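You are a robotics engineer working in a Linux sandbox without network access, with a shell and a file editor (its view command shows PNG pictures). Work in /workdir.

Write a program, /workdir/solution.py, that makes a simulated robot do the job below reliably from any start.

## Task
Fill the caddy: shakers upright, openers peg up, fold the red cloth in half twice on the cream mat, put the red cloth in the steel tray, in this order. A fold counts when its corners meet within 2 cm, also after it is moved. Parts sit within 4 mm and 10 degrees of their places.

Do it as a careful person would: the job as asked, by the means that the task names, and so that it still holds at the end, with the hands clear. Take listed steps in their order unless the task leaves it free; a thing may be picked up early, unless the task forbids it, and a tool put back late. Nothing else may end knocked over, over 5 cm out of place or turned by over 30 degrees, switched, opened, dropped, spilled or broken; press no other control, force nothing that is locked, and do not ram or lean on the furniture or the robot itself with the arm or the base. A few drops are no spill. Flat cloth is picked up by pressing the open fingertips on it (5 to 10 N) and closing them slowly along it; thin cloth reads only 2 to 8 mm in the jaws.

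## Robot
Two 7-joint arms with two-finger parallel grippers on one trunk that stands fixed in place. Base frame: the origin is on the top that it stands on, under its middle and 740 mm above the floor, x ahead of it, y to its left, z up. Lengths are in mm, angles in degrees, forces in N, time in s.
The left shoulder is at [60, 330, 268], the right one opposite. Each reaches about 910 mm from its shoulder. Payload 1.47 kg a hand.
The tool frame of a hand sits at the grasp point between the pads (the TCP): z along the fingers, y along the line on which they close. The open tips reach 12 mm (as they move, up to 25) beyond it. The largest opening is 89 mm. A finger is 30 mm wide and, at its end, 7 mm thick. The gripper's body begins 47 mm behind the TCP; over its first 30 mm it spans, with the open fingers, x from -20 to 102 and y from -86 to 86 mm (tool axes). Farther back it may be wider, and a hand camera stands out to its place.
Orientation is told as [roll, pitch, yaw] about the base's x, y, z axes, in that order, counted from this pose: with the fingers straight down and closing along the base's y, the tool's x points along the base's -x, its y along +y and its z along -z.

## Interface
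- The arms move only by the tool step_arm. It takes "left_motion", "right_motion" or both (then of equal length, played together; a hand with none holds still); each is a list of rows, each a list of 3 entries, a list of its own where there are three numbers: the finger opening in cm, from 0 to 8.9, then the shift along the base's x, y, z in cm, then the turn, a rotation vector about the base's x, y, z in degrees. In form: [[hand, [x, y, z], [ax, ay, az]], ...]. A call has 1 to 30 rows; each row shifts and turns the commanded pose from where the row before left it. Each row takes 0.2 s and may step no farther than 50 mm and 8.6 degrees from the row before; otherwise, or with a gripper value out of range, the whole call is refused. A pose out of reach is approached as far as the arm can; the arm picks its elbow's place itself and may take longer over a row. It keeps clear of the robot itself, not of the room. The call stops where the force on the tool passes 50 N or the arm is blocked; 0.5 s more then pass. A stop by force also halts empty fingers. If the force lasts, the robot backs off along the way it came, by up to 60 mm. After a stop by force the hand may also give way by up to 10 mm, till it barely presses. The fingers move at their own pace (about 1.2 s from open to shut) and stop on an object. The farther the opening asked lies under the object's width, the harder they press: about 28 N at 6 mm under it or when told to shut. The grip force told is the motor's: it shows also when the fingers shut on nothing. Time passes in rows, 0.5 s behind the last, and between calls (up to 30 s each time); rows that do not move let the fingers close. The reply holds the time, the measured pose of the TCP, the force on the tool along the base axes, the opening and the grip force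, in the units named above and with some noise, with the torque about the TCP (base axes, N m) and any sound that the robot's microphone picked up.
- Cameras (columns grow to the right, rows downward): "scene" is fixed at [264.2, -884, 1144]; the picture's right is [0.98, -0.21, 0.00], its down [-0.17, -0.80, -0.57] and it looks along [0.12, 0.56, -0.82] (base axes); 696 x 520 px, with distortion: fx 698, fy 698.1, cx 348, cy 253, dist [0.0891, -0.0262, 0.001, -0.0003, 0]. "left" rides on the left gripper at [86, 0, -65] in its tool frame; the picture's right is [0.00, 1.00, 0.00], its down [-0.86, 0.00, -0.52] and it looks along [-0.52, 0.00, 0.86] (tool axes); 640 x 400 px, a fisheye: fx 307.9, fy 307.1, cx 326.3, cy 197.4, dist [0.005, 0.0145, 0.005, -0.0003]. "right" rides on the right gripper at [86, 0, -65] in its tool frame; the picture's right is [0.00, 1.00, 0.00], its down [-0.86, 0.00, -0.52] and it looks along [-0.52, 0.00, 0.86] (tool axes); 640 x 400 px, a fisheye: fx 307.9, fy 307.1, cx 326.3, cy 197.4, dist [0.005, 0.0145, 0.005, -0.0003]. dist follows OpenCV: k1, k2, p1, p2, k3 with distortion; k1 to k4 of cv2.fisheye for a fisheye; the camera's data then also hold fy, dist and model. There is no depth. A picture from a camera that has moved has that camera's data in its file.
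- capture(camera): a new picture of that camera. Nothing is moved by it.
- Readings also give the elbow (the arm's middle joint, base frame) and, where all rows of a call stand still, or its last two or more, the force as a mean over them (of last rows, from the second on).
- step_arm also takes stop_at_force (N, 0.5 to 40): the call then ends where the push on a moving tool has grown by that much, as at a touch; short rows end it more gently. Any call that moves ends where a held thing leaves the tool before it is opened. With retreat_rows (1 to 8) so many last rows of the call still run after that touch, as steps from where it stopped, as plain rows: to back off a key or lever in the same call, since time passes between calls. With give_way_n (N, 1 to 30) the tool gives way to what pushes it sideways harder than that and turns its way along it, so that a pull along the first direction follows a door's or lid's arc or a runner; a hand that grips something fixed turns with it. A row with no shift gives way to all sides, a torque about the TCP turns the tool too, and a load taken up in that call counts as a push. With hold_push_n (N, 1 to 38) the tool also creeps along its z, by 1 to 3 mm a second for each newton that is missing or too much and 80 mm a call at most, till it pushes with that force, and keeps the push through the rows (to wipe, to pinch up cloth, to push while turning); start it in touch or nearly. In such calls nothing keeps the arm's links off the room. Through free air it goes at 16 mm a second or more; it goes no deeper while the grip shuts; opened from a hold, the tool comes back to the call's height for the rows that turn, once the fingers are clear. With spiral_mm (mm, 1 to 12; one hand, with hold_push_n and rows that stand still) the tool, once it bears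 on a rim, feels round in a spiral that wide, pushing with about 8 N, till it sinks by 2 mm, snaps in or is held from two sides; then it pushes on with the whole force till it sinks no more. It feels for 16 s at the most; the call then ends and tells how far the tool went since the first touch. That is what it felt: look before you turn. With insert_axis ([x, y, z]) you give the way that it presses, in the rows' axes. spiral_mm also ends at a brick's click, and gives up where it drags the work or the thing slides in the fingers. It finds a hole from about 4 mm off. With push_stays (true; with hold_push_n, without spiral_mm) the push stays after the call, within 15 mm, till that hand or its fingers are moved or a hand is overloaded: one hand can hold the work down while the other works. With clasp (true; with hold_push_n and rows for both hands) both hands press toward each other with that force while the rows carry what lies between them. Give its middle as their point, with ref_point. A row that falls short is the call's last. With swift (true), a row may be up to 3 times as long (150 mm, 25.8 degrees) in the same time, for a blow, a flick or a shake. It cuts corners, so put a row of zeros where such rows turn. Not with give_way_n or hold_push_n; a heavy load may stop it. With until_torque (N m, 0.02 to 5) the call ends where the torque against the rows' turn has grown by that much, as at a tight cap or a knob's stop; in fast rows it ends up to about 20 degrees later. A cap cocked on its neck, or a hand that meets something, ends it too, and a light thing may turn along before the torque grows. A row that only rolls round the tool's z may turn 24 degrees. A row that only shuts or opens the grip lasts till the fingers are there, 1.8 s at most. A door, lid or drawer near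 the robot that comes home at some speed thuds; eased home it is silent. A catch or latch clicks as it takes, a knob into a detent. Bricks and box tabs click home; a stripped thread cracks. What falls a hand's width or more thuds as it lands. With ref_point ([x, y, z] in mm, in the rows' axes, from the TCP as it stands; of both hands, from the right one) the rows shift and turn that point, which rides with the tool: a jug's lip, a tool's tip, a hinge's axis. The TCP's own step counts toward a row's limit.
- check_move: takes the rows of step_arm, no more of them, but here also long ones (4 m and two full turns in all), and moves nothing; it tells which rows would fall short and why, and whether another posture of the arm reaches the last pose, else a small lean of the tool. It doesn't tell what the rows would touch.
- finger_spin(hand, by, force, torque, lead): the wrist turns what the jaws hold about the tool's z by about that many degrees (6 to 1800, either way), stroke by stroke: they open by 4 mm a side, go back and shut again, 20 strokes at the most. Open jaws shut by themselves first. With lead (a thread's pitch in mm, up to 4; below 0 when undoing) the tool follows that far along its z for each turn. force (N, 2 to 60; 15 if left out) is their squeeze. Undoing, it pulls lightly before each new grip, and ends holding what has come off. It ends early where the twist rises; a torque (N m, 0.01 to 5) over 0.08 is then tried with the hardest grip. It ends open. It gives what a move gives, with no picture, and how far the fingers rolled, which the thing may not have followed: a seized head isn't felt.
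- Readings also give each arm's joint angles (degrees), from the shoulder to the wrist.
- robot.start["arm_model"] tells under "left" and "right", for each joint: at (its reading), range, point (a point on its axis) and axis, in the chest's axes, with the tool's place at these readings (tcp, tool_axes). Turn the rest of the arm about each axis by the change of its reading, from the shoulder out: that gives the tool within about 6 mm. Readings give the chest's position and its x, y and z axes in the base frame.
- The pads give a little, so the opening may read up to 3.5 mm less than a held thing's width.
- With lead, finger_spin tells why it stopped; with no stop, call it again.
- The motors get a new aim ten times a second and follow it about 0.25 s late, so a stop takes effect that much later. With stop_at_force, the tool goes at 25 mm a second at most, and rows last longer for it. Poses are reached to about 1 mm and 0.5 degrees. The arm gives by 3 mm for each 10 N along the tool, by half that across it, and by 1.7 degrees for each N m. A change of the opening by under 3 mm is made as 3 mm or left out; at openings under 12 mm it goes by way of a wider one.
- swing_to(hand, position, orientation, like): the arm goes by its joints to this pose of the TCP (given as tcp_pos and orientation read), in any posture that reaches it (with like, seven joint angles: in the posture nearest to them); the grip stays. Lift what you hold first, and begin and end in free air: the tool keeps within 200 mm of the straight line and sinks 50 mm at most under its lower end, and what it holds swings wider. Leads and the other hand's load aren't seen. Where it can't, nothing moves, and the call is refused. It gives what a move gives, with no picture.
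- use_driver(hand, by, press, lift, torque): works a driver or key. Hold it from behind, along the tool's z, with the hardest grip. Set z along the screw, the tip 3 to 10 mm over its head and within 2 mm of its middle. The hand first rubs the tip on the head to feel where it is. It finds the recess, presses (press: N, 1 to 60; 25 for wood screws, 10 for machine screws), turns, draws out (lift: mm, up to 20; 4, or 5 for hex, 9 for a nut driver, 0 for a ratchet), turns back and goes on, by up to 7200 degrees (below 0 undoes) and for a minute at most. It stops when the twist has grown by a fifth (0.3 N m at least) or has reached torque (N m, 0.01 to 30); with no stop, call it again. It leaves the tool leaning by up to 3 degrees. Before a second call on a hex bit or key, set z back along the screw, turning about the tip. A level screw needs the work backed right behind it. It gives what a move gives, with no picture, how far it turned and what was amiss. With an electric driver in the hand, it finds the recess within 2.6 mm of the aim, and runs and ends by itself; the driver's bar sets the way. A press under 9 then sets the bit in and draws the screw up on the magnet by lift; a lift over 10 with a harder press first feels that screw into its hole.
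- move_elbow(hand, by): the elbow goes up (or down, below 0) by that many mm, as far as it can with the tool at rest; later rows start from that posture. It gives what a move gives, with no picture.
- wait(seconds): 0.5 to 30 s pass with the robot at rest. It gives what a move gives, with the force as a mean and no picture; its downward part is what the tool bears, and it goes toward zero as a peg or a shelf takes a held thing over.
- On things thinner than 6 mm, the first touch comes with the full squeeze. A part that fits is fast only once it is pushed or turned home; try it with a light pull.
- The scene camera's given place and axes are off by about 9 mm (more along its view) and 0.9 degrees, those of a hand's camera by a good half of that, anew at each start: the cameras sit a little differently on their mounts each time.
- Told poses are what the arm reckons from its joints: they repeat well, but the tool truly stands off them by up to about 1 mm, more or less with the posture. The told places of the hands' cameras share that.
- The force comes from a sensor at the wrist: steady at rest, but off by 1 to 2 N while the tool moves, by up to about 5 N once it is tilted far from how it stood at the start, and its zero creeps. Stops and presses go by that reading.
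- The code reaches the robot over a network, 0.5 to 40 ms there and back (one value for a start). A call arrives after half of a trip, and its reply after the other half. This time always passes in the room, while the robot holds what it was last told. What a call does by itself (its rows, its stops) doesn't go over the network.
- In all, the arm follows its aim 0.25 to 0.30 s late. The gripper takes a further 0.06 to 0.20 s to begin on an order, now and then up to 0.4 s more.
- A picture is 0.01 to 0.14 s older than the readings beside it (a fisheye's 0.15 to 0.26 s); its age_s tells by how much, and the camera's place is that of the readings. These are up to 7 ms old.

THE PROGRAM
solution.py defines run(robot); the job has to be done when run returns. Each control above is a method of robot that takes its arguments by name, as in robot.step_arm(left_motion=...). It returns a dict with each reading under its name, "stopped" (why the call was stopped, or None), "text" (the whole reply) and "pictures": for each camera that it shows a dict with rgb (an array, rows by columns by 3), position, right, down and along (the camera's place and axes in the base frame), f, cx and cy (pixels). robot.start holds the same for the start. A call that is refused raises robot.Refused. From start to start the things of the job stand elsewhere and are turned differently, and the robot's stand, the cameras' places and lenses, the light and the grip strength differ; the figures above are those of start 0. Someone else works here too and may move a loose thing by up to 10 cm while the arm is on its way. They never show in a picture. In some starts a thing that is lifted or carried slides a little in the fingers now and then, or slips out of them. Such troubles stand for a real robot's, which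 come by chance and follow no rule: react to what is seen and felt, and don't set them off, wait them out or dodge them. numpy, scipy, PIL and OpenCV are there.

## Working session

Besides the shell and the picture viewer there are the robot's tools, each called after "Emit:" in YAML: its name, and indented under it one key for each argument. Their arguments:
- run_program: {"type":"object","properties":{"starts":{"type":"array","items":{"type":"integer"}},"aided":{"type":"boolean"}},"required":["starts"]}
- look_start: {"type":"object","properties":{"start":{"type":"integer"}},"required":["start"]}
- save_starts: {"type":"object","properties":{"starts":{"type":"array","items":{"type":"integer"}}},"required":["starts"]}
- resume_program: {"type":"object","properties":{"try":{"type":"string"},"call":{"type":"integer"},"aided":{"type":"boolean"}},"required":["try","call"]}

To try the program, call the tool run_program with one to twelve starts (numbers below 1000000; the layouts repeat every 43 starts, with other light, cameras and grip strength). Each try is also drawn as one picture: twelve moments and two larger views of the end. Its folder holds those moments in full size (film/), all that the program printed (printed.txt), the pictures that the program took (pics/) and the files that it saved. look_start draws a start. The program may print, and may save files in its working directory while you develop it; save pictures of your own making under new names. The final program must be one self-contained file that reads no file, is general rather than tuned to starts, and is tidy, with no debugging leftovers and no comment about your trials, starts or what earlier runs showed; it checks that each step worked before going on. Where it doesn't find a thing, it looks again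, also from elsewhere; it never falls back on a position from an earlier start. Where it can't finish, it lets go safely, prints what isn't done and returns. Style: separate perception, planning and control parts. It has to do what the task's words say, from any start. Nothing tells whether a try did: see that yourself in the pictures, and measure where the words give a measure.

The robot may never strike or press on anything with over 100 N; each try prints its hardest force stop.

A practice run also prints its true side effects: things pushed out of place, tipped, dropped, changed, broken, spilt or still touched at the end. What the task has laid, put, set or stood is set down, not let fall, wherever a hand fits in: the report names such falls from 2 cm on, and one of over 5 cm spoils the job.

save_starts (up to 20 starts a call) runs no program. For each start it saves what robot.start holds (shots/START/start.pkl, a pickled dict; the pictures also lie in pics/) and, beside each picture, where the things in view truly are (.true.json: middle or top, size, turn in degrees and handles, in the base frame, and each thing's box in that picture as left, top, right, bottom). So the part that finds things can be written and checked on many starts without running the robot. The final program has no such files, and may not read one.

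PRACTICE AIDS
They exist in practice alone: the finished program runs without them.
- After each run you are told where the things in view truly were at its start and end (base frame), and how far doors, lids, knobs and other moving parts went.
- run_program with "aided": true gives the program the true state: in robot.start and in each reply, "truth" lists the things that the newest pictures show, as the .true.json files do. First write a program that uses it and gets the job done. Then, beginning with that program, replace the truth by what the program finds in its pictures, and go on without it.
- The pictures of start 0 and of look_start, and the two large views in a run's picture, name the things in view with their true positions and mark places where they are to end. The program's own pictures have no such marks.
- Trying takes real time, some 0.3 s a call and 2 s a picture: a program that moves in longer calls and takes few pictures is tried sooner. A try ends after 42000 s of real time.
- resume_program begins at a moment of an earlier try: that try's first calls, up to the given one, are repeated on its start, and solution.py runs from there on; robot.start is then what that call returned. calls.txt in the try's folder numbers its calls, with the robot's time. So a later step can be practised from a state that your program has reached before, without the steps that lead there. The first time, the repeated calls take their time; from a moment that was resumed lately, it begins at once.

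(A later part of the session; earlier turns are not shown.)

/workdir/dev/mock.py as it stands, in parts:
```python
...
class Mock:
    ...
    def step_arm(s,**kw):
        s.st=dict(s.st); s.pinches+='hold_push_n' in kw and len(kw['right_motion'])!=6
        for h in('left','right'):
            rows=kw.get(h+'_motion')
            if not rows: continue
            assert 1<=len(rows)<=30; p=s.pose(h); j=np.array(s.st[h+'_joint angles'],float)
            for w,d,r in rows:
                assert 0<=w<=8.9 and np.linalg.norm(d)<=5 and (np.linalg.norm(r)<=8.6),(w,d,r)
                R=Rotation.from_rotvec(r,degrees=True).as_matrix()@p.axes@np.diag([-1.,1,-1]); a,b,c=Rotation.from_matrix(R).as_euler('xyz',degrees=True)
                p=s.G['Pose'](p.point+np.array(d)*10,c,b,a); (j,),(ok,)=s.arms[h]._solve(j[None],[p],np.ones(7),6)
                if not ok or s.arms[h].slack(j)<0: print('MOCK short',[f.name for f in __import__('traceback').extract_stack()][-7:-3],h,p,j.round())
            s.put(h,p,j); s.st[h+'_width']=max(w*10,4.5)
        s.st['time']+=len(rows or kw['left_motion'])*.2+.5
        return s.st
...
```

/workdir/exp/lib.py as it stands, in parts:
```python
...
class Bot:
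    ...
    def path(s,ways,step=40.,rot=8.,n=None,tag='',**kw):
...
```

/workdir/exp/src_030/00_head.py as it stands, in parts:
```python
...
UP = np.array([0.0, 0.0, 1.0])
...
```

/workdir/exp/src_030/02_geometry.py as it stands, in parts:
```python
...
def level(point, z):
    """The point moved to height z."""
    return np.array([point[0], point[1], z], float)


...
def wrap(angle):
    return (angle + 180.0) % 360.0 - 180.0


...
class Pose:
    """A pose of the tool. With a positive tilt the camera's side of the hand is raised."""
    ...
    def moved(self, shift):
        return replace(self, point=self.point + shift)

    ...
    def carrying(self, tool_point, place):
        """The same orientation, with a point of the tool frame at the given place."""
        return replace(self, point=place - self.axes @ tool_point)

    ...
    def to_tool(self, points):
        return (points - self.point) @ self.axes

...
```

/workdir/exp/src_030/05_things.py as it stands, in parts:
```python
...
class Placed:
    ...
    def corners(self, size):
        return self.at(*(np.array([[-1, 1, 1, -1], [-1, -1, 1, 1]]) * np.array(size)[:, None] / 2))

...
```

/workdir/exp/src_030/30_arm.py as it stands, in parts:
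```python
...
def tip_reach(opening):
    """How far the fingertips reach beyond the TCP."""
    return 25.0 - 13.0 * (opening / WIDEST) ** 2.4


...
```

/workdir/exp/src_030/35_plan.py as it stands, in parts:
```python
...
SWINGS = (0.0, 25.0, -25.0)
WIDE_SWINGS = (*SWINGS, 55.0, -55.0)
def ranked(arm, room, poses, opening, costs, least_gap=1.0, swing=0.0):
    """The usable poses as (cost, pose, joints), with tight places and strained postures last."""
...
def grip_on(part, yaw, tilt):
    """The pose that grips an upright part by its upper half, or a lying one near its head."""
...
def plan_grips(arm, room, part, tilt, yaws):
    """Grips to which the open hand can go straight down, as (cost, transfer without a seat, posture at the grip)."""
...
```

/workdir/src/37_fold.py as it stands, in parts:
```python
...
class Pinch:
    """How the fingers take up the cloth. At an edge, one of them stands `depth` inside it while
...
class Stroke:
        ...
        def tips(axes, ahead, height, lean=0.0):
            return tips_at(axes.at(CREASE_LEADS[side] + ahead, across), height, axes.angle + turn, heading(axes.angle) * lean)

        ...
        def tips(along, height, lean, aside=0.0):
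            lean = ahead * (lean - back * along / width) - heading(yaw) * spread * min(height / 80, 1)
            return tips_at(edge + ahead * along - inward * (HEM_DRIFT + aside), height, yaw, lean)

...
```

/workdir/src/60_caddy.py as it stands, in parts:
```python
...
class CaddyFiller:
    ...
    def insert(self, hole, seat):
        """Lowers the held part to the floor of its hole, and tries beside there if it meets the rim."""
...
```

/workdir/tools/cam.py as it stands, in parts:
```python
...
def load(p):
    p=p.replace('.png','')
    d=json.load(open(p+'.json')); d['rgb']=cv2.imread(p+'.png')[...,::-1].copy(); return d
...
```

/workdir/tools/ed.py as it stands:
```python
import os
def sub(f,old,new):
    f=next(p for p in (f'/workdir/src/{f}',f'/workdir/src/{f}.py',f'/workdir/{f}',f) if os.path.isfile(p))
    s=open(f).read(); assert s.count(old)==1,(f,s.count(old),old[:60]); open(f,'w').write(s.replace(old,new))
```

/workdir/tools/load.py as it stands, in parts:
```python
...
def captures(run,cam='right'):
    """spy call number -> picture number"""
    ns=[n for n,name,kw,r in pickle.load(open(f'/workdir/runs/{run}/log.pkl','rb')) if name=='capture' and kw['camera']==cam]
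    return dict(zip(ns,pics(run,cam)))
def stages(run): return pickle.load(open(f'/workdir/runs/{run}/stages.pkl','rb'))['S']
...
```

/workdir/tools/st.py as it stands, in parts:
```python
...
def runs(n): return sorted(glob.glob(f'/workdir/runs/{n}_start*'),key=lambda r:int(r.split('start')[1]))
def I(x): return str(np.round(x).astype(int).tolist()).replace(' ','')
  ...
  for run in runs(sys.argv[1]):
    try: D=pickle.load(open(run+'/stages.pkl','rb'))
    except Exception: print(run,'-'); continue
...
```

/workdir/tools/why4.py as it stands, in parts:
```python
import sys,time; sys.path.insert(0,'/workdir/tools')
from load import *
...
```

View /workdir/runs/031_start1063/film.png

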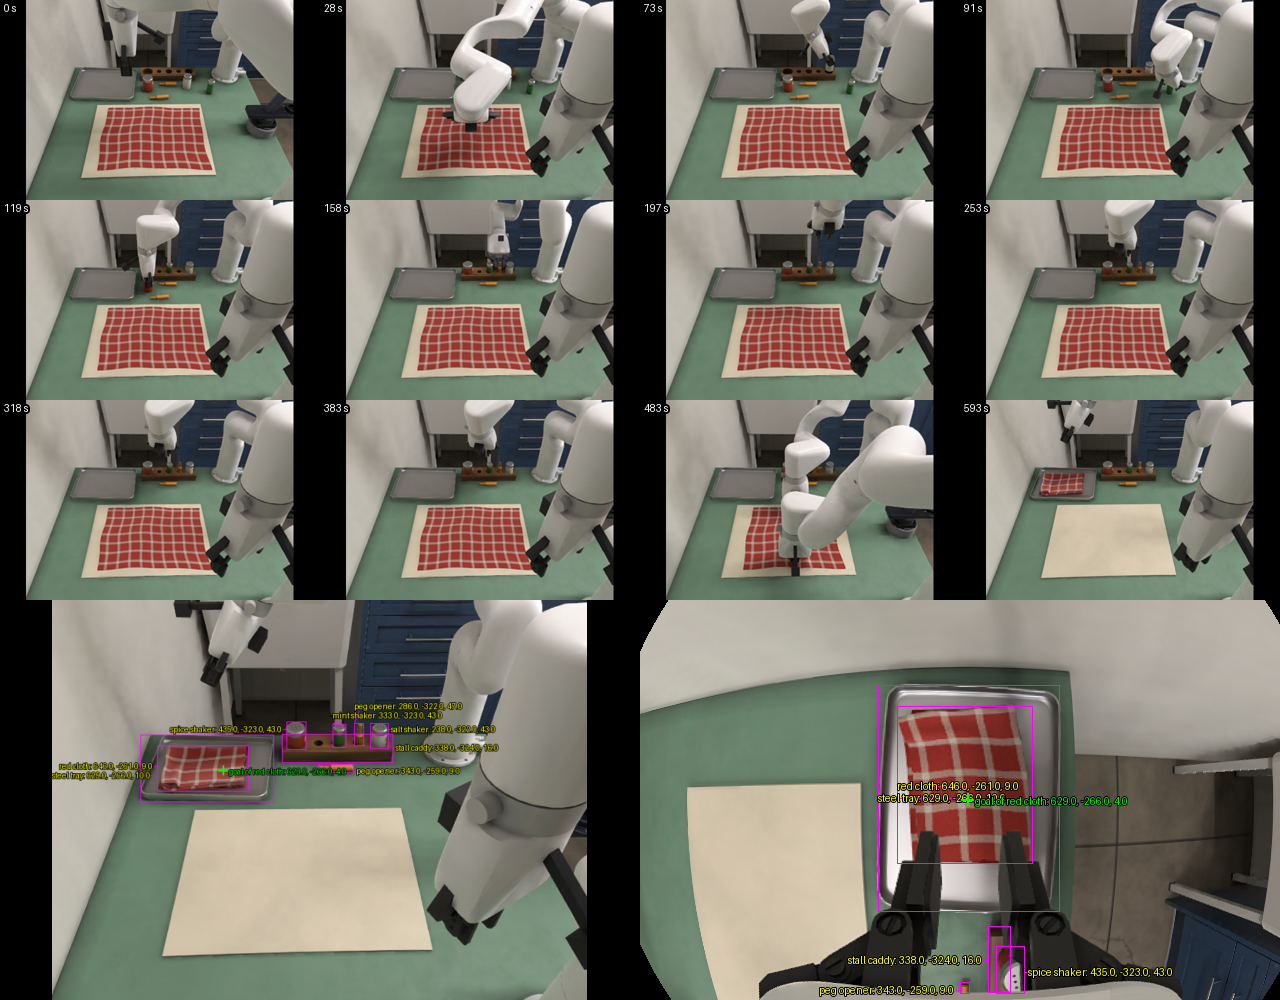

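```bash
cd /workdir; cat > tools/h2.py <<'E'
import sys; sys.path.insert(0,'/workdir/tools')
from load import *
from st import runs,I,sp,loc
rows=[]
for n in sys.argv[1:]:
  for r in runs(n):
    try: D=pickle.load(open(r+'/stages.pkl','rb')); L={x[0]:x for x in pickle.load(open(r+'/log.pkl','rb'))}
    except Exception: continue
    S=D['S']; T=[s['tag'] for s in S]
    if 'm1' not in T: continue
    i=T.index('m1')
    if T[i+1:i+3]!=['pre','lift']: continue
    m1,pre,lift=S[i:i+3]; c=m1['c']
    if abs(c[1]-c[2]).max()>40: continue
    call=[L[k] for k in range(pre['n'],lift['n']) if k in L and L[k][2].get('hold_push_n')][0]; kw,res=call[2],call[3]
    ok=lift['z'][2]>15
    rows.append((ok,f"{r[-11:].replace('_start','/')[-6:]} {D['v'].get('hem','')} F{kw['hold_push_n']} o{kw['right_motion'][0][0]*10:.0f} roll{pre['poses'][0]['roll']:.0f} at{I(pre['tips'][0]-c[2])} 1-2{I(c[1]-c[2])} z1 {m1['z'][1]:.0f} | w{lift['w'][0]} mv2{I(lift['c'][2]-c[2])}z{lift['z'][2]:.0f} mv1{I(lift['c'][1]-c[1])}z{lift['z'][1]:.0f} tcpz{res['right_tcp_pos'][2]} Fz{res['right_wrist_force'][2]}"))
for ok,t in rows:
    if not ok: print('BAD',t)
good=[t for ok,t in rows if ok]; print(len(good),'good'); print('\n'.join(good[-46:]))
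E
python3 tools/h2.py 022 023 024 027 028 029 030 | cut -c1-170
```

```text
BAD /022/2 (24, 5, 6, 10) F6 o34 roll5 at[19,6] 1-2[-3,4] z1 7 | w2.4 mv2[4,3]z6 mv1[8,34]z36 tcpz31.0 Fz5.0
BAD /023/4  F6.0 o46 roll4 at[53,9] 1-2[-6,3] z1 8 | w2.3 mv2[8,1]z10 mv1[21,12]z37 tcpz31.6 Fz7.0
BAD /023/5  F6.0 o46 roll4 at[56,11] 1-2[-4,3] z1 8 | w2.1 mv2[13,0]z5 mv1[29,12]z29 tcpz31.3 Fz6.1
BAD /023/8  F6.0 o46 roll4 at[77,7] 1-2[-4,4] z1 8 | w2.3 mv2[1,4]z5 mv1[20,9]z34 tcpz31.5 Fz5.8
BAD /023/9  F6.0 o46 roll4 at[69,6] 1-2[-3,3] z1 8 | w2.0 mv2[13,5]z5 mv1[39,8]z56 tcpz33.0 Fz7.6
BAD 023/13  F6.0 o46 roll4 at[66,9] 1-2[-6,3] z1 8 | w2.0 mv2[11,-1]z5 mv1[34,21]z67 tcpz33.2 Fz7.7
BAD /024/0  F6.0 o48 roll4 at[26,-10] 1-2[-7,-20] z1 6 | w2.9 mv2[3,-1]z5 mv1[9,38]z31 tcpz31.0 Fz6.1
BAD /024/5  F6.0 o48 roll4 at[11,-5] 1-2[-19,-15] z1 5 | w2.7 mv2[6,0]z5 mv1[4,37]z33 tcpz30.6 Fz5.9
BAD 024/13 (34, 4, 6, 14) F6 o48 roll4 at[18,13] 1-2[-8,5] z1 8 | w13.2 mv2[7,16]z5 mv1[19,32]z49 tcpz31.6 Fz4.6
BAD 024/14  F6.0 o48 roll4 at[21,10] 1-2[-3,2] z1 7 | w13.3 mv2[12,1]z5 mv1[11,34]z43 tcpz30.9 Fz5.5
BAD /027/5  F6.0 o48 roll4 at[13,4] 1-2[-6,-7] z1 7 | w2.7 mv2[6,2]z5 mv1[7,38]z30 tcpz30.7 Fz6.1
BAD /028/5  F6.0 o48 roll4 at[24,8] 1-2[-4,-2] z1 8 | w2.7 mv2[7,1]z6 mv1[6,38]z32 tcpz30.9 Fz4.3
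BAD 028/23  F6.0 o48 roll4 at[20,12] 1-2[-7,4] z1 7 | w1.9 mv2[6,12]z5 mv1[8,35]z51 tcpz30.4 Fz6.4
BAD 029/48  F6.0 o48 roll4 at[21,11] 1-2[-5,4] z1 8 | w2.7 mv2[7,1]z5 mv1[6,33]z39 tcpz30.8 Fz5.7
BAD 030/18 (48, 15, 36, 4) F15 o48 roll4 at[16,17] 1-2[-23,9] z1 7 | w12.8 mv2[10,6]z5 mv1[5,30]z38 tcpz30.5 Fz15.7
45 good
/023/0  F6.0 o46 roll4 at[18,13] 1-2[-5,3] z1 8 | w7.6 mv2[5,37]z26 mv1[1,34]z35 tcpz31.1 Fz5.1
/023/1  F6.0 o46 roll4 at[27,13] 1-2[-5,3] z1 8 | w7.6 mv2[2,40]z27 mv1[3,27]z33 tcpz31.4 Fz5.9
/023/3  F6.0 o46 roll4 at[41,10] 1-2[-4,4] z1 8 | w2.4 mv2[13,37]z41 mv1[11,37]z41 tcpz31.5 Fz5.7
/024/1 (33, 4, 6, 21) F6 o54 roll4 at[16,10] 1-2[-2,2] z1 7 | w3.1 mv2[32,35]z30 mv1[32,34]z44 tcpz30.7 Fz5.3
/024/2  F6.0 o48 roll4 at[24,10] 1-2[-4,1] z1 7 | w6.0 mv2[5,37]z27 mv1[3,35]z34 tcpz30.7 Fz6.6
/024/3  F6.0 o48 roll4 at[20,12] 1-2[-5,3] z1 8 | w3.2 mv2[16,44]z28 mv1[24,39]z36 tcpz30.8 Fz6.4
/024/4  F6.0 o48 roll4 at[19,10] 1-2[-4,1] z1 8 | w6.0 mv2[13,40]z29 mv1[11,39]z38 tcpz31.7 Fz7.6
/024/9  F6.0 o48 roll4 at[18,16] 1-2[-6,7] z1 8 | w3.2 mv2[18,45]z29 mv1[25,35]z64 tcpz31.8 Fz4.9
024/12  F6.0 o48 roll4 at[20,12] 1-2[-2,2] z1 8 | w4.8 mv2[11,42]z31 mv1[11,39]z38 tcpz31.2 Fz5.7
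024/23  F6.0 o48 roll4 at[29,9] 1-2[0,4] z1 8 | w3.5 mv2[16,41]z28 mv1[12,37]z41 tcpz32.6 Fz9.0
/027/0  F6.0 o48 roll4 at[15,13] 1-2[-7,3] z1 8 | w7.2 mv2[3,40]z28 mv1[2,36]z31 tcpz31.1 Fz7.3
/027/1  F6.0 o48 roll4 at[22,11] 1-2[-5,1] z1 6 | w6.7 mv2[4,38]z26 mv1[3,35]z33 tcpz31.5 Fz5.8
/027/2  F6.0 o48 roll4 at[23,11] 1-2[-7,2] z1 7 | w6.8 mv2[3,39]z28 mv1[2,36]z33 tcpz31.0 Fz6.4
/027/3  F6.0 o48 roll4 at[10,14] 1-2[-9,5] z1 8 | w6.4 mv2[3,40]z27 mv1[2,35]z30 tcpz30.7 Fz5.7
/027/4  F6.0 o48 roll4 at[17,13] 1-2[-9,5] z1 7 | w6.8 mv2[4,40]z27 mv1[4,35]z34 tcpz30.8 Fz5.0
/027/9  F6.0 o48 roll4 at[18,9] 1-2[-5,1] z1 8 | w6.4 mv2[5,36]z26 mv1[3,35]z34 tcpz31.0 Fz4.5
027/12  F6.0 o48 roll4 at[23,11] 1-2[-6,4] z1 7 | w6.8 mv2[4,39]z29 mv1[1,35]z33 tcpz31.1 Fz5.0
027/13  F6.0 o48 roll4 at[19,14] 1-2[-7,4] z1 6 | w6.9 mv2[2,42]z28 mv1[0,37]z32 tcpz31.4 Fz5.0
027/14  F6.0 o48 roll4 at[18,12] 1-2[-8,4] z1 8 | w7.2 mv2[3,39]z28 mv1[3,35]z32 tcpz30.9 Fz6.4
027/22  F6.0 o48 roll4 at[17,16] 1-2[-8,5] z1 7 | w6.9 mv2[3,41]z29 mv1[2,36]z33 tcpz31.2 Fz5.2
027/23  F6.0 o48 roll4 at[15,13] 1-2[-11,5] z1 7 | w6.7 mv2[3,39]z28 mv1[3,33]z34 tcpz30.8 Fz4.9
/028/0  F6.0 o48 roll4 at[21,11] 1-2[-8,2] z1 8 | w6.8 mv2[2,38]z26 mv1[2,36]z31 tcpz31.2 Fz5.6
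/028/1  F6.0 o48 roll4 at[23,13] 1-2[-6,1] z1 7 | w6.7 mv2[2,38]z27 mv1[3,37]z32 tcpz31.6 Fz5.3
/028/2  F6.0 o48 roll4 at[19,11] 1-2[-7,3] z1 8 | w6.8 mv2[3,38]z28 mv1[2,34]z33 tcpz30.9 Fz6.3
/028/3  F6.0 o48 roll4 at[18,12] 1-2[-6,3] z1 8 | w6.8 mv2[2,38]z26 mv1[0,35]z32 tcpz30.7 Fz5.8
/028/4  F6.0 o48 roll4 at[19,12] 1-2[-8,3] z1 8 | w8.1 mv2[2,39]z28 mv1[3,35]z31 tcpz30.6 Fz5.9
/028/9  F6.0 o48 roll4 at[18,12] 1-2[-8,4] z1 7 | w6.7 mv2[4,39]z27 mv1[2,35]z32 tcpz31.1 Fz6.8
028/12  F6.0 o48 roll4 at[19,12] 1-2[-7,3] z1 8 | w7.2 mv2[1,41]z28 mv1[1,38]z32 tcpz30.9 Fz7.2
028/13  F6.0 o48 roll4 at[21,12] 1-2[-6,2] z1 8 | w6.9 mv2[4,39]z28 mv1[1,36]z34 tcpz31.4 Fz4.9
028/14  F6.0 o48 roll4 at[22,10] 1-2[-4,3] z1 8 | w6.5 mv2[7,37]z27 mv1[4,34]z35 tcpz30.9 Fz7.0
028/22  F6.0 o48 roll4 at[25,7] 1-2[-3,1] z1 8 | w6.9 mv2[13,34]z26 mv1[8,33]z36 tcpz31.2 Fz6.2
029/43  F6.0 o48 roll4 at[22,14] 1-2[-5,3] z1 7 | w7.2 mv2[2,40]z27 mv1[1,35]z34 tcpz32.1 Fz6.4
029/44  F6.0 o48 roll4 at[22,12] 1-2[-6,3] z1 8 | w6.6 mv2[3,39]z27 mv1[2,34]z33 tcpz31.2 Fz6.9
029/46  F6.0 o48 roll4 at[17,14] 1-2[-11,4] z1 7 | w6.8 mv2[3,40]z27 mv1[3,36]z34 tcpz31.0 Fz5.8
029/47  F6.0 o48 roll4 at[14,13] 1-2[-11,3] z1 7 | w6.9 mv2[3,39]z27 mv1[3,36]z32 tcpz31.2 Fz4.1
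029/49  F6.0 o48 roll4 at[19,11] 1-2[-5,3] z1 8 | w6.7 mv2[5,37]z27 mv1[2,34]z33 tcpz31.9 Fz6.5
029/50  F6.0 o48 roll4 at[21,13] 1-2[-6,3] z1 8 | w7.6 mv2[3,40]z26 mv1[1,37]z32 tcpz31.0 Fz6.0
029/57  F6.0 o48 roll4 at[18,13] 1-2[-8,2] z1 8 | w6.4 mv2[3,40]z27 mv1[2,38]z33 tcpz30.7 Fz6.8
030/11 (48, 10, 36, 3) F10 o48 roll3 at[26,14] 1-2[-10,4] z1 6 | w7.0 mv2[1,40]z25 mv1[3,27]z32 tcpz30.3 Fz10.7
030/15 (48, 10, 36, 5) F10 o48 roll5 at[26,11] 1-2[-11,3] z1 6 | w7.0 mv2[3,37]z26 mv1[4,27]z32 tcpz30.4 Fz10.1
030/16 (48, 6, 36, 5) F6 o48 roll5 at[34,12] 1-2[-6,4] z1 8 | w3.2 mv2[8,39]z41 mv1[11,30]z47 tcpz30.8 Fz5.5
030/17 (48, 6, 36, 3) F6 o48 roll3 at[11,18] 1-2[-26,8] z1 5 | w3.6 mv2[0,44]z29 mv1[7,28]z62 tcpz31.5 Fz5.2
030/21 (48, 15, 36, 3) F15 o48 roll3 at[17,16] 1-2[-21,5] z1 6 | w5.7 mv2[7,42]z24 mv1[7,30]z29 tcpz31.1 Fz16.0
030/30 (56, 6, 44, 3.3) F6 o56 roll3 at[35,13] 1-2[-4,2] z1 8 | w7.2 mv2[4,45]z29 mv1[4,34]z36 tcpz30.2 Fz6.2
030/35 (48, 10, 36, 4) F10 o48 roll4 at[14,18] 1-2[-21,9] z1 6 | w3.6 mv2[-2,44]z29 mv1[2,32]z59 tcpz31.0 Fz9.0
```

```bash
cd /workdir; python3 - <<'E'
import sys; sys.path.insert(0,'tools')
from ed import sub
sub('02_geometry','''    def to_base(self, tool_points):''','''    def turned(self, turn, pivot):
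        """The pose turned about a point by a rotation vector of the base frame."""
        rotation = Rotation.from_rotvec(turn, degrees=True)
        angles = rotation * Rotation.from_euler("xyz", [self.roll, self.tilt, self.yaw], degrees=True)
        roll, tilt, yaw = angles.as_euler("xyz", degrees=True)
        return Pose(pivot + rotation.apply(self.point - pivot), self.yaw + wrap(yaw - self.yaw), tilt, roll)

    def to_base(self, tool_points):''')
sub('37_fold','''    turn = Rotation.from_rotvec(np.cross(UP, lean), degrees=True) * Rotation.from_euler("z", yaw, degrees=True)
    roll, tilt, turned = turn.as_euler("xyz", degrees=True)
    return Pose(place, yaw + wrap(turned - yaw), tilt, roll).carrying(UP * tip_reach(0), level(place, height))
''','''    return Pose(level(place, height + tip_reach(0)), yaw).turned(np.cross(UP, lean), level(place, height))
''')
sub('35_plan','''def grip_on(part, yaw, tilt):
    """The pose that grips an upright part by its upper half, or a lying one near its head."""''','''def grip_on(part, yaw, tilt, lean):
    """The pose that grips an upright part by its upper half, or a lying one near its head.
    About a lying one the hand may lean aside."""''')
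sub('35_plan','''    return pose.moved(part.axis * along - UP * (min(kind.radius - 2, 12.0) + corners[:, 2].min()))
''','''    depth = min(kind.radius - 2 - (kind.radius + 10) * np.radians(abs(lean)), 12.0)
    pose = pose.moved(part.axis * along - UP * (depth + corners[:, 2].min()))
    return pose.turned(part.axis * lean, part.foot) if lean else pose
''')
sub('35_plan','''    grips = [grip_on(part, yaw, tilt) for yaw in yaws]
    for swing in WIDE_SWINGS:
        for cost, grip, _ in ranked(arm, room, grips, opening, [0] * len(grips), swing=swing)[:6]:''','''    ways = list(itertools.product(yaws, (0,) if part.upright else SIDE_LEANS))
    grips, costs = [grip_on(part, yaw, tilt, lean) for yaw, lean in ways], [abs(lean) / 1.5 for _, lean in ways]
    for swing in WIDE_SWINGS:
        for cost, grip, _ in ranked(arm, room, grips, opening, costs, swing=swing)[:6]:''')
sub('35_plan','''WIDE_SWINGS = (*SWINGS, 55.0, -55.0)
''','''WIDE_SWINGS = (*SWINGS, 55.0, -55.0)
SIDE_LEANS = (0.0, 8.0, -8.0)        # of the hand, to get at a part that lies close beside a tall thing
''')
sub('35_plan','list(itertools.islice(plan_grips(arm, others, part, tilt, yaws), 6))','list(itertools.islice(plan_grips(arm, others, part, tilt, yaws), 6 if part.upright else 12))')
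sub('60_caddy','''                grip = grip_on(seen, transfer.grip.yaw + turn, transfer.grip.tilt)
''','''                grip = replace(transfer.grip, yaw=transfer.grip.yaw + turn).carrying(transfer.grip.to_tool(part.foot), seen.foot)
''')
sub('37_fold','HEM_PINCH = Pinch(48.0, 8.0, 36.0, 4.0)','HEM_PINCH = Pinch(56.0, 6.0, 44.0, 3.3)')
sub('37_fold','HEM_SHORT = {"right": 36.0, "left": 26.0}','HEM_SHORT = {"right": 30.0, "left": 28.0}')
sub('37_fold','''HEM_DRIFT = 6.0 ''','''HEM_ARCS = {"right": 99.0, "left": 99.0}         # heights of the arcs
HEM_DRIFT = 6.0 ''')
sub('37_fold','''        arc = [tips(width / 2 - radius * np.cos(np.radians(angle)), 8 + radius * np.sin(np.radians(angle)), max(angle - 60, 0) / 5)
               for angle in (35, 60, 90, 115, 135)]''','''        arc = [tips(width / 2 - radius * np.cos(np.radians(angle)), 16 + (HEM_ARCS[side] - 8) * np.sin(np.radians(angle)), max(angle - 60, 0) / 5,
                    ((HEM_ARCS["right"] - HEM_ARCS[side]) * np.sin(np.radians(angle))) ** 2 / 308)
               for angle in (35, 60, 90, 115, 135)]''')
E
ls tools; sed -n 1,60p dev/mock.py | sed -n '29,80p' | cut -c1-220; cat tools/cm.py | head -30 | cut -c1-220
```

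```text
cam.py
clog.py
cm.py
diag.py
ed.py
f1.py
f2.py
f3.py
f4.py
f5.py
f6.py
f7.py
fin.py
folds.py
gr.py
h2.py
hem.py
load.py
m1.py
mk.py
mkvar.py
mont.py
moved.py
p.py
pk.py
q.py
rob.py
st.py
summ.py
tow.py
towfit.py
towfit2.py
tr.py
v.sh
why2.py
why3.py
why4.py
    def swing_to(s,hand,position,orientation,like):
        s.st=dict(s.st); s.put(hand,s.G['Pose'](np.array(position),*orientation[::-1]),np.array(like)); return s.st
    def capture(s,camera):
        m=[t for t in s.T if t['name']=='cream mat'][0]; M=s.G['Placed'](np.array(m['top'],float),m['yaw']+90)
        own,hull=s.cloths[0 if s.pinches<2 or (s.pinches==2 and s.st['right_width']<10) else 1]; f=lambda c:M.at(*np.array(c,float).T).tolist()
        return dict(pictures={},truth=[dict(name='red cloth',own_corners=f(own),corners=f(hull),top_z=19)])
CL=[([(-35,141),(-33,-141),(-31,-141),(-27,141)],[(-35,141),(-33,-141),(160,-141),(160,141)]),([(-35,141),(-33,141),(-31,141),(-27,141)],[(-35,141),(-33,0),(160,0),(160,141)])]
if __name__=='__main__':
    os.makedirs('/tmp/mock',exist_ok=True); os.chdir('/tmp/mock')
    for st in sys.argv[1:]:
        G={}; exec(open('/workdir/solution.py').read(),G); G['run'](Mock(int(st),G,CL)); print(st,[l[:150] for l in open('out.txt') if l.startswith('MOCK')][:3])
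import sys,glob,cv2; sys.path.insert(0,'/workdir/tools'); from mont import mont
# cm.py run starts idxs  (indices into the pictures after the start's)
run=sys.argv[1]; ims=[];lab=[]; idx=[int(i) for i in sys.argv[3].split(',')]
for s in sys.argv[2].split(','):
    f=[x for x in sorted(glob.glob(f'/workdir/runs/{run}_start{s}/pics/*.png')) if '000_' not in x]
    for i in idx: ims.append(cv2.imread(f[i])[:,70:570]); lab.append(f'{s} {f[i][-13:-4]}')
mont(ims,int(sys.argv[4]) if len(sys.argv)>4 else len(idx),int(sys.argv[5]) if len(sys.argv)>5 else 380,'/workdir/view/m.png',lab)
```

```bash
cd /workdir && ls && ls src dev tools exp && wc -l src/* && cat dev/final.sh dev/build.sh
```

```text
dev
exp
pics
runs
shots
solution.py
src
start0
tools
view
dev:
_var.py
build.sh
data.py
e10.py
e5.py
e6.py
e7.py
e8.py
e9.py
final.sh
mock.py
r1.py
r3.py
r4.py
rig0.py
s1.py
spy.py
var.py

exp:
e1.py
e2.py
e3.py
e4.py
final_031.py
lib.py
old2_37_fold.py
old2_70_cloth.py
old3_cloth.py
old3_fold.py
old4_cloth.py
old4_fold.py
old4_r3.py
old5_37_fold.py
old5_70_cloth.py
old5_r3.py
old_37_fold.py
old_70_cloth.py
src_030

src:
00_head.py
02_geometry.py
05_things.py
20_camera.py
25_find.py
30_arm.py
35_plan.py
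37_fold.py
40_rig.py
50_scout.py
60_caddy.py
70_cloth.py
90_run.py

tools:
cam.py
clog.py
cm.py
diag.py
ed.py
f1.py
f2.py
f3.py
f4.py
f5.py
f6.py
f7.py
fin.py
folds.py
gr.py
h2.py
hem.py
load.py
m1.py
mk.py
mkvar.py
mont.py
moved.py
p.py
pk.py
q.py
rob.py
st.py
summ.py
tow.py
towfit.py
towfit2.py
tr.py
v.sh
why2.py
why3.py
why4.py
    19 src/00_head.py
    72 src/02_geometry.py
   112 src/05_things.py
   180 src/20_camera.py
   364 src/25_find.py
   236 src/30_arm.py
   208 src/35_plan.py
   265 src/37_fold.py
   136 src/40_rig.py
   140 src/50_scout.py
   189 src/60_caddy.py
   171 src/70_cloth.py
    27 src/90_run.py
  2119 total
#!/bin/bash
cd /workdir; cat src/*.py | grep -v '^ *print("  \|^ *self\.note(' > solution.py; python3 -c "import ast;ast.parse(open('solution.py').read())"; wc -l solution.py
#!/bin/bash
cd /workdir; cat src/*.py dev/r4.py dev/_var.py dev/spy.py > solution.py; python3 -c "import ast;ast.parse(open('solution.py').read())"
```

```bash
cd /workdir && cat src/37_fold.py
```

```text
# ---------------------------------------------------------------- planning: the cloth

SIDES = ("right", "left")
READY = 180.0            # height of the TCP at which a hand gets ready
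CLOTH_HOVER = 120.0
LET_GO = 25.0            # the opening at which the fingers leave the cloth
ELBOW_LEANS = (0, 15, -15, -23, 30, -30, 45, -45, -55)
PACKET = np.array(CLOTH_SIZE) / 2            # the size of the cloth when folded twice

# The first fold. Its crease is laid ahead of the mat's middle and a little to the left, which
# leaves some bare mat on the right for the fingers that begin the second fold.
CREASE_PLACES = (120.0, 90.0, 150.0, 180.0, 60.0)
CREASE_ASIDE = 10.0
CREASE_INSETS = {"right": 15.0, "left": 28.0}    # of the pinches, from the ends of the line that halves the cloth
CREASE_LEADS = {"right": -2.0, "left": 2.5}      # and ahead of that line
CREASE_SKEW = 3.5        # how far the cloth turns to the right on being folded
CREASE_LEAN = 15.0       # of the hands as they lay the crease down
RIDGE = 20.0             # height of the ridge that the fingers draw up
DRAG = 35.0              # how far the cloth is drawn along the mat, to pull its lower half taut

# The second fold.
# Each way to hold the hem: the pinch's distance from the hem's open end, and how far the wrist
# leans away from the other hand and back. The later ones serve where room or reach is short.
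HEM_HOLDS = {"right": ((26.0, 0, 0), (26.0, 12, 0)),
             "left": ((180.0, 0, 0), (180.0, 12, 12), (180.0, 14, 22), (160.0, 12, 12), (140.0, 14, 12))}
HEM_SHORT = {"right": 30.0, "left": 28.0}        # how far before the other hem the fingers open
HEM_ARCS = {"right": 99.0, "left": 99.0}         # heights of the arcs
HEM_DRIFT = 6.0          # how far the hem slides toward its closed end on being pinched and let go
BRUSHES = {"right": (39.0, 18.0, 5.0), "left": (10.0, 45.0, 0.0)}    # their length, last height and slant
PAT_FORCE = 5.0

# The way into the tray.
CORNER_HELD = 42.0
TRAIL = 125.0            # how far behind the fingers the towed packet pivots
TOW_WAY = ((-72.0, 20.0), (-50.0, -68.0))        # of the fingers, in the tray's axes
BERTH = (64.0, 74.0)     # where the fingers end along the tray, and the packet's long open edge across it
BREADTH = 104.0          # how far that edge usually is from the fingers
TOW_HEIGHT = 35.0
RIM_HEIGHT = 70.0        # of the fingers over the tray's rim, so that what hangs from them clears it


@dataclass(frozen=True)
class Pinch:
    """How the fingers take up the cloth. At an edge, one of them stands `depth` inside it while
    the other, on which the hand leans, sweeps in from outside."""
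    opening: float
    force: float
    depth: float = 0.0
    lean: float = 0.0


CREASE_PINCH = Pinch(48.0, 7.0)
HEM_PINCH = Pinch(56.0, 6.0, 44.0, 3.3)
CORNER_PINCH = Pinch(50.0, 5.0, 42.0, 8.0)


@dataclass(frozen=True)
class Stroke:
    """What one hand does with the cloth."""
    start: Pose                  # with the open fingertips just over the cloth
    sweep: np.ndarray            # the direction toward the finger that stands still, or zeros
    lift: np.ndarray             # the first shift with the cloth in the fingers
    carry: list
    lay: list
    leave: list                  # out of the cloth, and up
    ready: Pose = None
    joints: np.ndarray = None    # the posture at `ready`

    def aimed(self, shift):
        """The stroke with the place where it lays the cloth shifted."""
        return replace(self, lay=[pose.moved(shift) for pose in self.lay], leave=[pose.moved(shift) for pose in self.leave])


def tips_at(place, height, yaw, lean=np.zeros(3)):
    """The pose with the shut fingertips at a height over a place. The wrist leans along `lean`,
    a level vector in degrees."""
    return Pose(level(place, height + tip_reach(0)), yaw).turned(np.cross(UP, lean), level(place, height))


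def edge_start(edge, course, yaw, pinch, height, lean=np.zeros(3)):
    """The pose from which the fingers sweep an edge inward along a course."""
    ahead = heading(course)
    return tips_at(edge + ahead * (pinch.depth - pinch.opening / 2), height, yaw, lean - ahead * pinch.lean)


def crease_strokes(side, cloth, goal):
    """Strokes for the first fold. Both hands pinch up the line that halves the cloth and lift it until
    the halves hang side by side. Then they lay it down at the goal, so flatly that the hems trail."""
    right, left = cloth.corners[:2].mean(axis=0), cloth.corners[2:].mean(axis=0)
    line, outward = Placed((right + left) / 2, bearing(left - right) - 90), 1 if side == "left" else -1
    across, hang = outward * (np.linalg.norm(left - right) / 2 - CREASE_INSETS[side]), PACKET[0] - RIDGE
    for turn in (-90 * outward, 90 * outward):
        def tips(axes, ahead, height, lean=0.0):
            return tips_at(axes.at(CREASE_LEADS[side] + ahead, across), height, axes.angle + turn, heading(axes.angle) * lean)

        yield Stroke(tips(line, 0, CLOTH_TOP + 4), np.zeros(3), UP * 32, carry=[tips(goal, -DRAG - hang - 50, hang + 40)],
                     lay=[tips(goal, 20 - DRAG - hang, hang - 5), tips(goal, -DRAG - 0.55 * hang, 0.84 * hang),
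                          tips(goal, -DRAG - RIDGE, 22, CREASE_LEAN), tips(goal, 0, 14, CREASE_LEAN)],
                     leave=[tips(goal, 25, 34, CREASE_LEAN), tips(goal, 25, CLOTH_HOVER)])


def hem_strokes(side, cloth):
    """Strokes for the second fold. Both hands sweep up the hem on the right and bring it over in an
    arc to the hem on the left. There they open, and one finger of each brushes it flat."""
    near, far, _, opposite = cloth.corners
    course, width = bearing(opposite - near), np.linalg.norm(opposite - near)
    ahead, inward, radius = heading(course), unit(far - near), 0.89 * (PACKET[1] - 30)
    yaw, end = course + (90 if side == "left" else -90), width - HEM_SHORT[side]
    brush, brush_height, slant = BRUSHES[side]
    for inset, spread, back in HEM_HOLDS[side]:
        edge = near + inward * inset

        def tips(along, height, lean, aside=0.0):
            lean = ahead * (lean - back * along / width) - heading(yaw) * spread * min(height / 80, 1)
            return tips_at(edge + ahead * along - inward * (HEM_DRIFT + aside), height, yaw, lean)

        arc = [tips(width / 2 - radius * np.cos(np.radians(angle)), 16 + (HEM_ARCS[side] - 8) * np.sin(np.radians(angle)), max(angle - 60, 0) / 5,
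                    ((HEM_ARCS["right"] - HEM_ARCS[side]) * np.sin(np.radians(angle))) ** 2 / 308)
               for angle in (35, 60, 90, 115, 135)]
        yield Stroke(edge_start(edge, course, yaw, HEM_PINCH, 11.0), ahead, ahead * 6 + UP * 27, arc,
                     lay=[tips(end - 8, 34, 15), tips(end, 15, 15)],
                     leave=[tips(end + brush, height, 0, slant) for height in (brush_height, CLOTH_HOVER)])


def packet_of(cloth):
    """The pivot of the twice folded cloth, with the course from there to its closed corner."""
    diagonal = Placed(cloth.corners[1], bearing(cloth.corners[1] - cloth.corners[3]))
    return replace(diagonal, middle=diagonal.at(-CORNER_HELD - TRAIL))


def trailing(packet, place):
    """The packet after a short pull of the fingers to a place."""
    course = packet.angle + wrap(bearing(place - packet.middle) - packet.angle)
    return Placed(level(place, 0) - heading(course) * TRAIL, course)


def entering(packet, tray):
    """The stages of the packet while it is drawn over the tray's rim."""
    stages = [packet]
    for goal in TOW_WAY:
        start = stages[-1].at(TRAIL)
        if (count := int((tray.local(start)[1] - goal[1]) / 30)) > 0:
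            for place in np.linspace(start, tray.at(*goal), count + 1)[1:]:
                stages.append(trailing(stages[-1], place))
    return stages


def outreach(tray, points):
    """How far the points reach over the tray's sides; below zero where all lie inside."""
    return (abs(tray.local(points)) - np.array(TRAY_SIZE) / 2).max()


def towing(arm, packet, height, beyond=0.0):
    """The pose that holds the packet by its closed corner. Far out, the wrist leans back, for more
    reach and to keep the camera off the wall."""
    place = packet.at(TRAIL + beyond)
    back = level(arm.shoulder - place, 0)
    lean = np.interp(np.linalg.norm(back), (500, 600, 700, 800), (0, 16, 22, 38))
    return tips_at(place, height, packet.angle - 80, unit(back) * lean)


def berthed(stroke, arm, packet, tray, breadth):
    """The stroke with an end that swings the packet square into the tray and lays it down there.
    `breadth` is the distance of its long open edge from the fingers."""
    end = trailing(packet, tray.at(BERTH[0], BERTH[1] - breadth))
    stages = [Placed(*stage) for stage in zip(np.linspace(packet.middle, end.middle, 5), np.linspace(packet.angle, end.angle, 5))]
    return replace(stroke, lay=[*(towing(arm, stage, TOW_HEIGHT) for stage in stages), towing(arm, stages[-1], 26.0, 3.0)],
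                   leave=[towing(arm, stages[-1], 50.0, 9.0), towing(arm, stages[-1], CLOTH_HOVER, -30.0)])


def tow_stroke(arm, cloth, tray):
    """The stroke that draws the packet into the tray by its closed corner, where no layer can stay behind."""
    stages = entering(packet_of(cloth), tray)
    start = edge_start(cloth.corners[1], stages[0].angle + 180, stages[0].angle - 90, CORNER_PINCH, 19.0)
    before_rim = [tray.local(stage.at(TRAIL))[1] - TRAY_SIZE[1] / 2 for stage in stages]
    heights = np.interp(before_rim, (-120, -50, 45, 105), (TOW_HEIGHT, RIM_HEIGHT, RIM_HEIGHT, TOW_HEIGHT + 10))
    stroke = Stroke(start, -heading(stages[0].angle), UP * 20, [towing(arm, *step) for step in zip(stages, heights)], [], [])
    return berthed(stroke, arm, stages[-1], tray, BREADTH)


def postures_along(arm, joints, poses):
    """The poses and the postures halfway along and at the end of each leg, or None if the arm does not get through."""
    way, path = [], []
    for start, goal in zip(poses, poses[1:]):
        halfway = start.towards(goal, 0.5)
        for steps in (straight(start, halfway), straight(halfway, goal)):
            if len(followed := arm.follow(joints, steps)) < len(steps):
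                return None
            joints = followed[-1]
            way, path = [*way, steps[-1]], [*path, joints]
    return way, path


def rehearse(arm, room, stroke, elbow_lean, aside):
    """The stroke with a pose to get ready in, its cost and the balls that cover the arm along it;
    None if the arm cannot do it with its elbow leaning so."""
    start, joints = stroke.start, arm.leaning(stroke.start, elbow_lean)
    if joints is None or arm.slack(joints) < 4:
        return None
    ready = Pose(level(start.point + aside, READY), start.yaw + arm.sense * (joints[6] - np.clip(joints[6], -100, 100)))
    back = postures_along(arm, joints, [start, start.at_height(CLOTH_HOVER), ready])
    on = back and postures_along(arm, joints, [start, *stroke.carry, *stroke.lay, *stroke.leave])
    if on is None:
        return None
    way, path = back[0][::-1] + on[0], np.array(back[1][::-1] + on[1])
    # The same postures with the shoulder's joints the other way round may be easier to get into.
    twin = path * (1, -1, 1, 1, 1, 1, 1) + np.copysign(180, path[0, 2]) * np.array([1, 0, -1, 0, 0, 0, 0])
    path = max((path, twin), key=lambda joints: (abs(joints[0, 2]) < 108, arm.slack(joints).min()))
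    slack, gap = arm.slack(path).min(), clearances(arm, room, way, path, LET_GO).min()
    if slack < 4 or gap < 4:
        return None
    cost = abs(elbow_lean) / 30 + max(15 - slack, 0) / 4 + max(12 - abs(path[:, 5]).min(), 0) / 4
    return replace(stroke, ready=arm.wound(ready, path[0]), joints=path[0]), cost, arm_balls(arm, way, path, LET_GO)


def apart(balls, others):
    gaps = np.linalg.norm(balls[:, :, None, :3] - others[:, None, :, :3], axis=-1)
    return (gaps - balls[:, :, None, 3] - others[:, None, :, 3]).min()


def plan_hands(arms, room, strokes_for):
    """The best pair of strokes in which the arms keep clear of each other, and its cost; None if
    there is none. strokes_for(side) gives the strokes that a hand may use, the preferred one first."""
    choices = []
    for side, turn in zip(SIDES, (-90, 90)):
        aside = heading(room.mat.angle + turn) * 60
        choices.append([(found[0], found[1] + rank, found[2]) for rank, stroke in enumerate(strokes_for(side))
                        for lean in ELBOW_LEANS if (found := rehearse(arms[side], room, stroke, lean, aside))])
        if not choices[-1]:
            return None, np.inf
    best, least = None, np.inf
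    for (right, right_cost, right_balls), (left, left_cost, left_balls) in itertools.product(*choices):
        if right_cost + left_cost < least and (gap := apart(right_balls, left_balls)) > -5:
            if (cost := right_cost + left_cost + max(10 - gap, 0) / 4) < least:
                best, least = {"right": right, "left": left}, cost
    return best, least


def plan_second_fold(arms, room, cloth):
    return plan_hands(arms, room, lambda side: hem_strokes(side, cloth))


def plan_first_fold(arms, room, cloth):
    """The strokes of a first fold that leaves room for the second, or None; and the middle of the cloth after it."""
    best, least = (None, cloth.middle), np.inf
    for place in CREASE_PLACES:
        goal = replace(room.mat, middle=room.mat.at(place, CREASE_ASIDE))
        halved = Cloth(Placed(goal.at(RIDGE - PACKET[0] / 2), goal.angle - CREASE_SKEW).corners((PACKET[0], CLOTH_SIZE[1])))
        strokes, cost = plan_hands(arms, room, lambda side: crease_strokes(side, cloth, goal))
        if cost < least and (cost := cost + plan_second_fold(arms, room, halved)[1]) < least:
            best, least = (strokes, halved.middle), cost
        if least < 4.5:
            break
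    return best


def plan_tow(arm, room, cloth):
    """The stroke of the right hand that brings the packet into the tray, or None."""
    if abs(outreach(room.tray, cloth.corners[1])) < 25:      # the fingers would press on the rim
        return None
    stroke = tow_stroke(arm, cloth, room.tray)
    choices = [rehearse(arm, replace(room, tray=None), stroke, lean, np.zeros(3)) for lean in ELBOW_LEANS]
    return min(filter(None, choices), key=lambda choice: choice[1], default=[None])[0]
```

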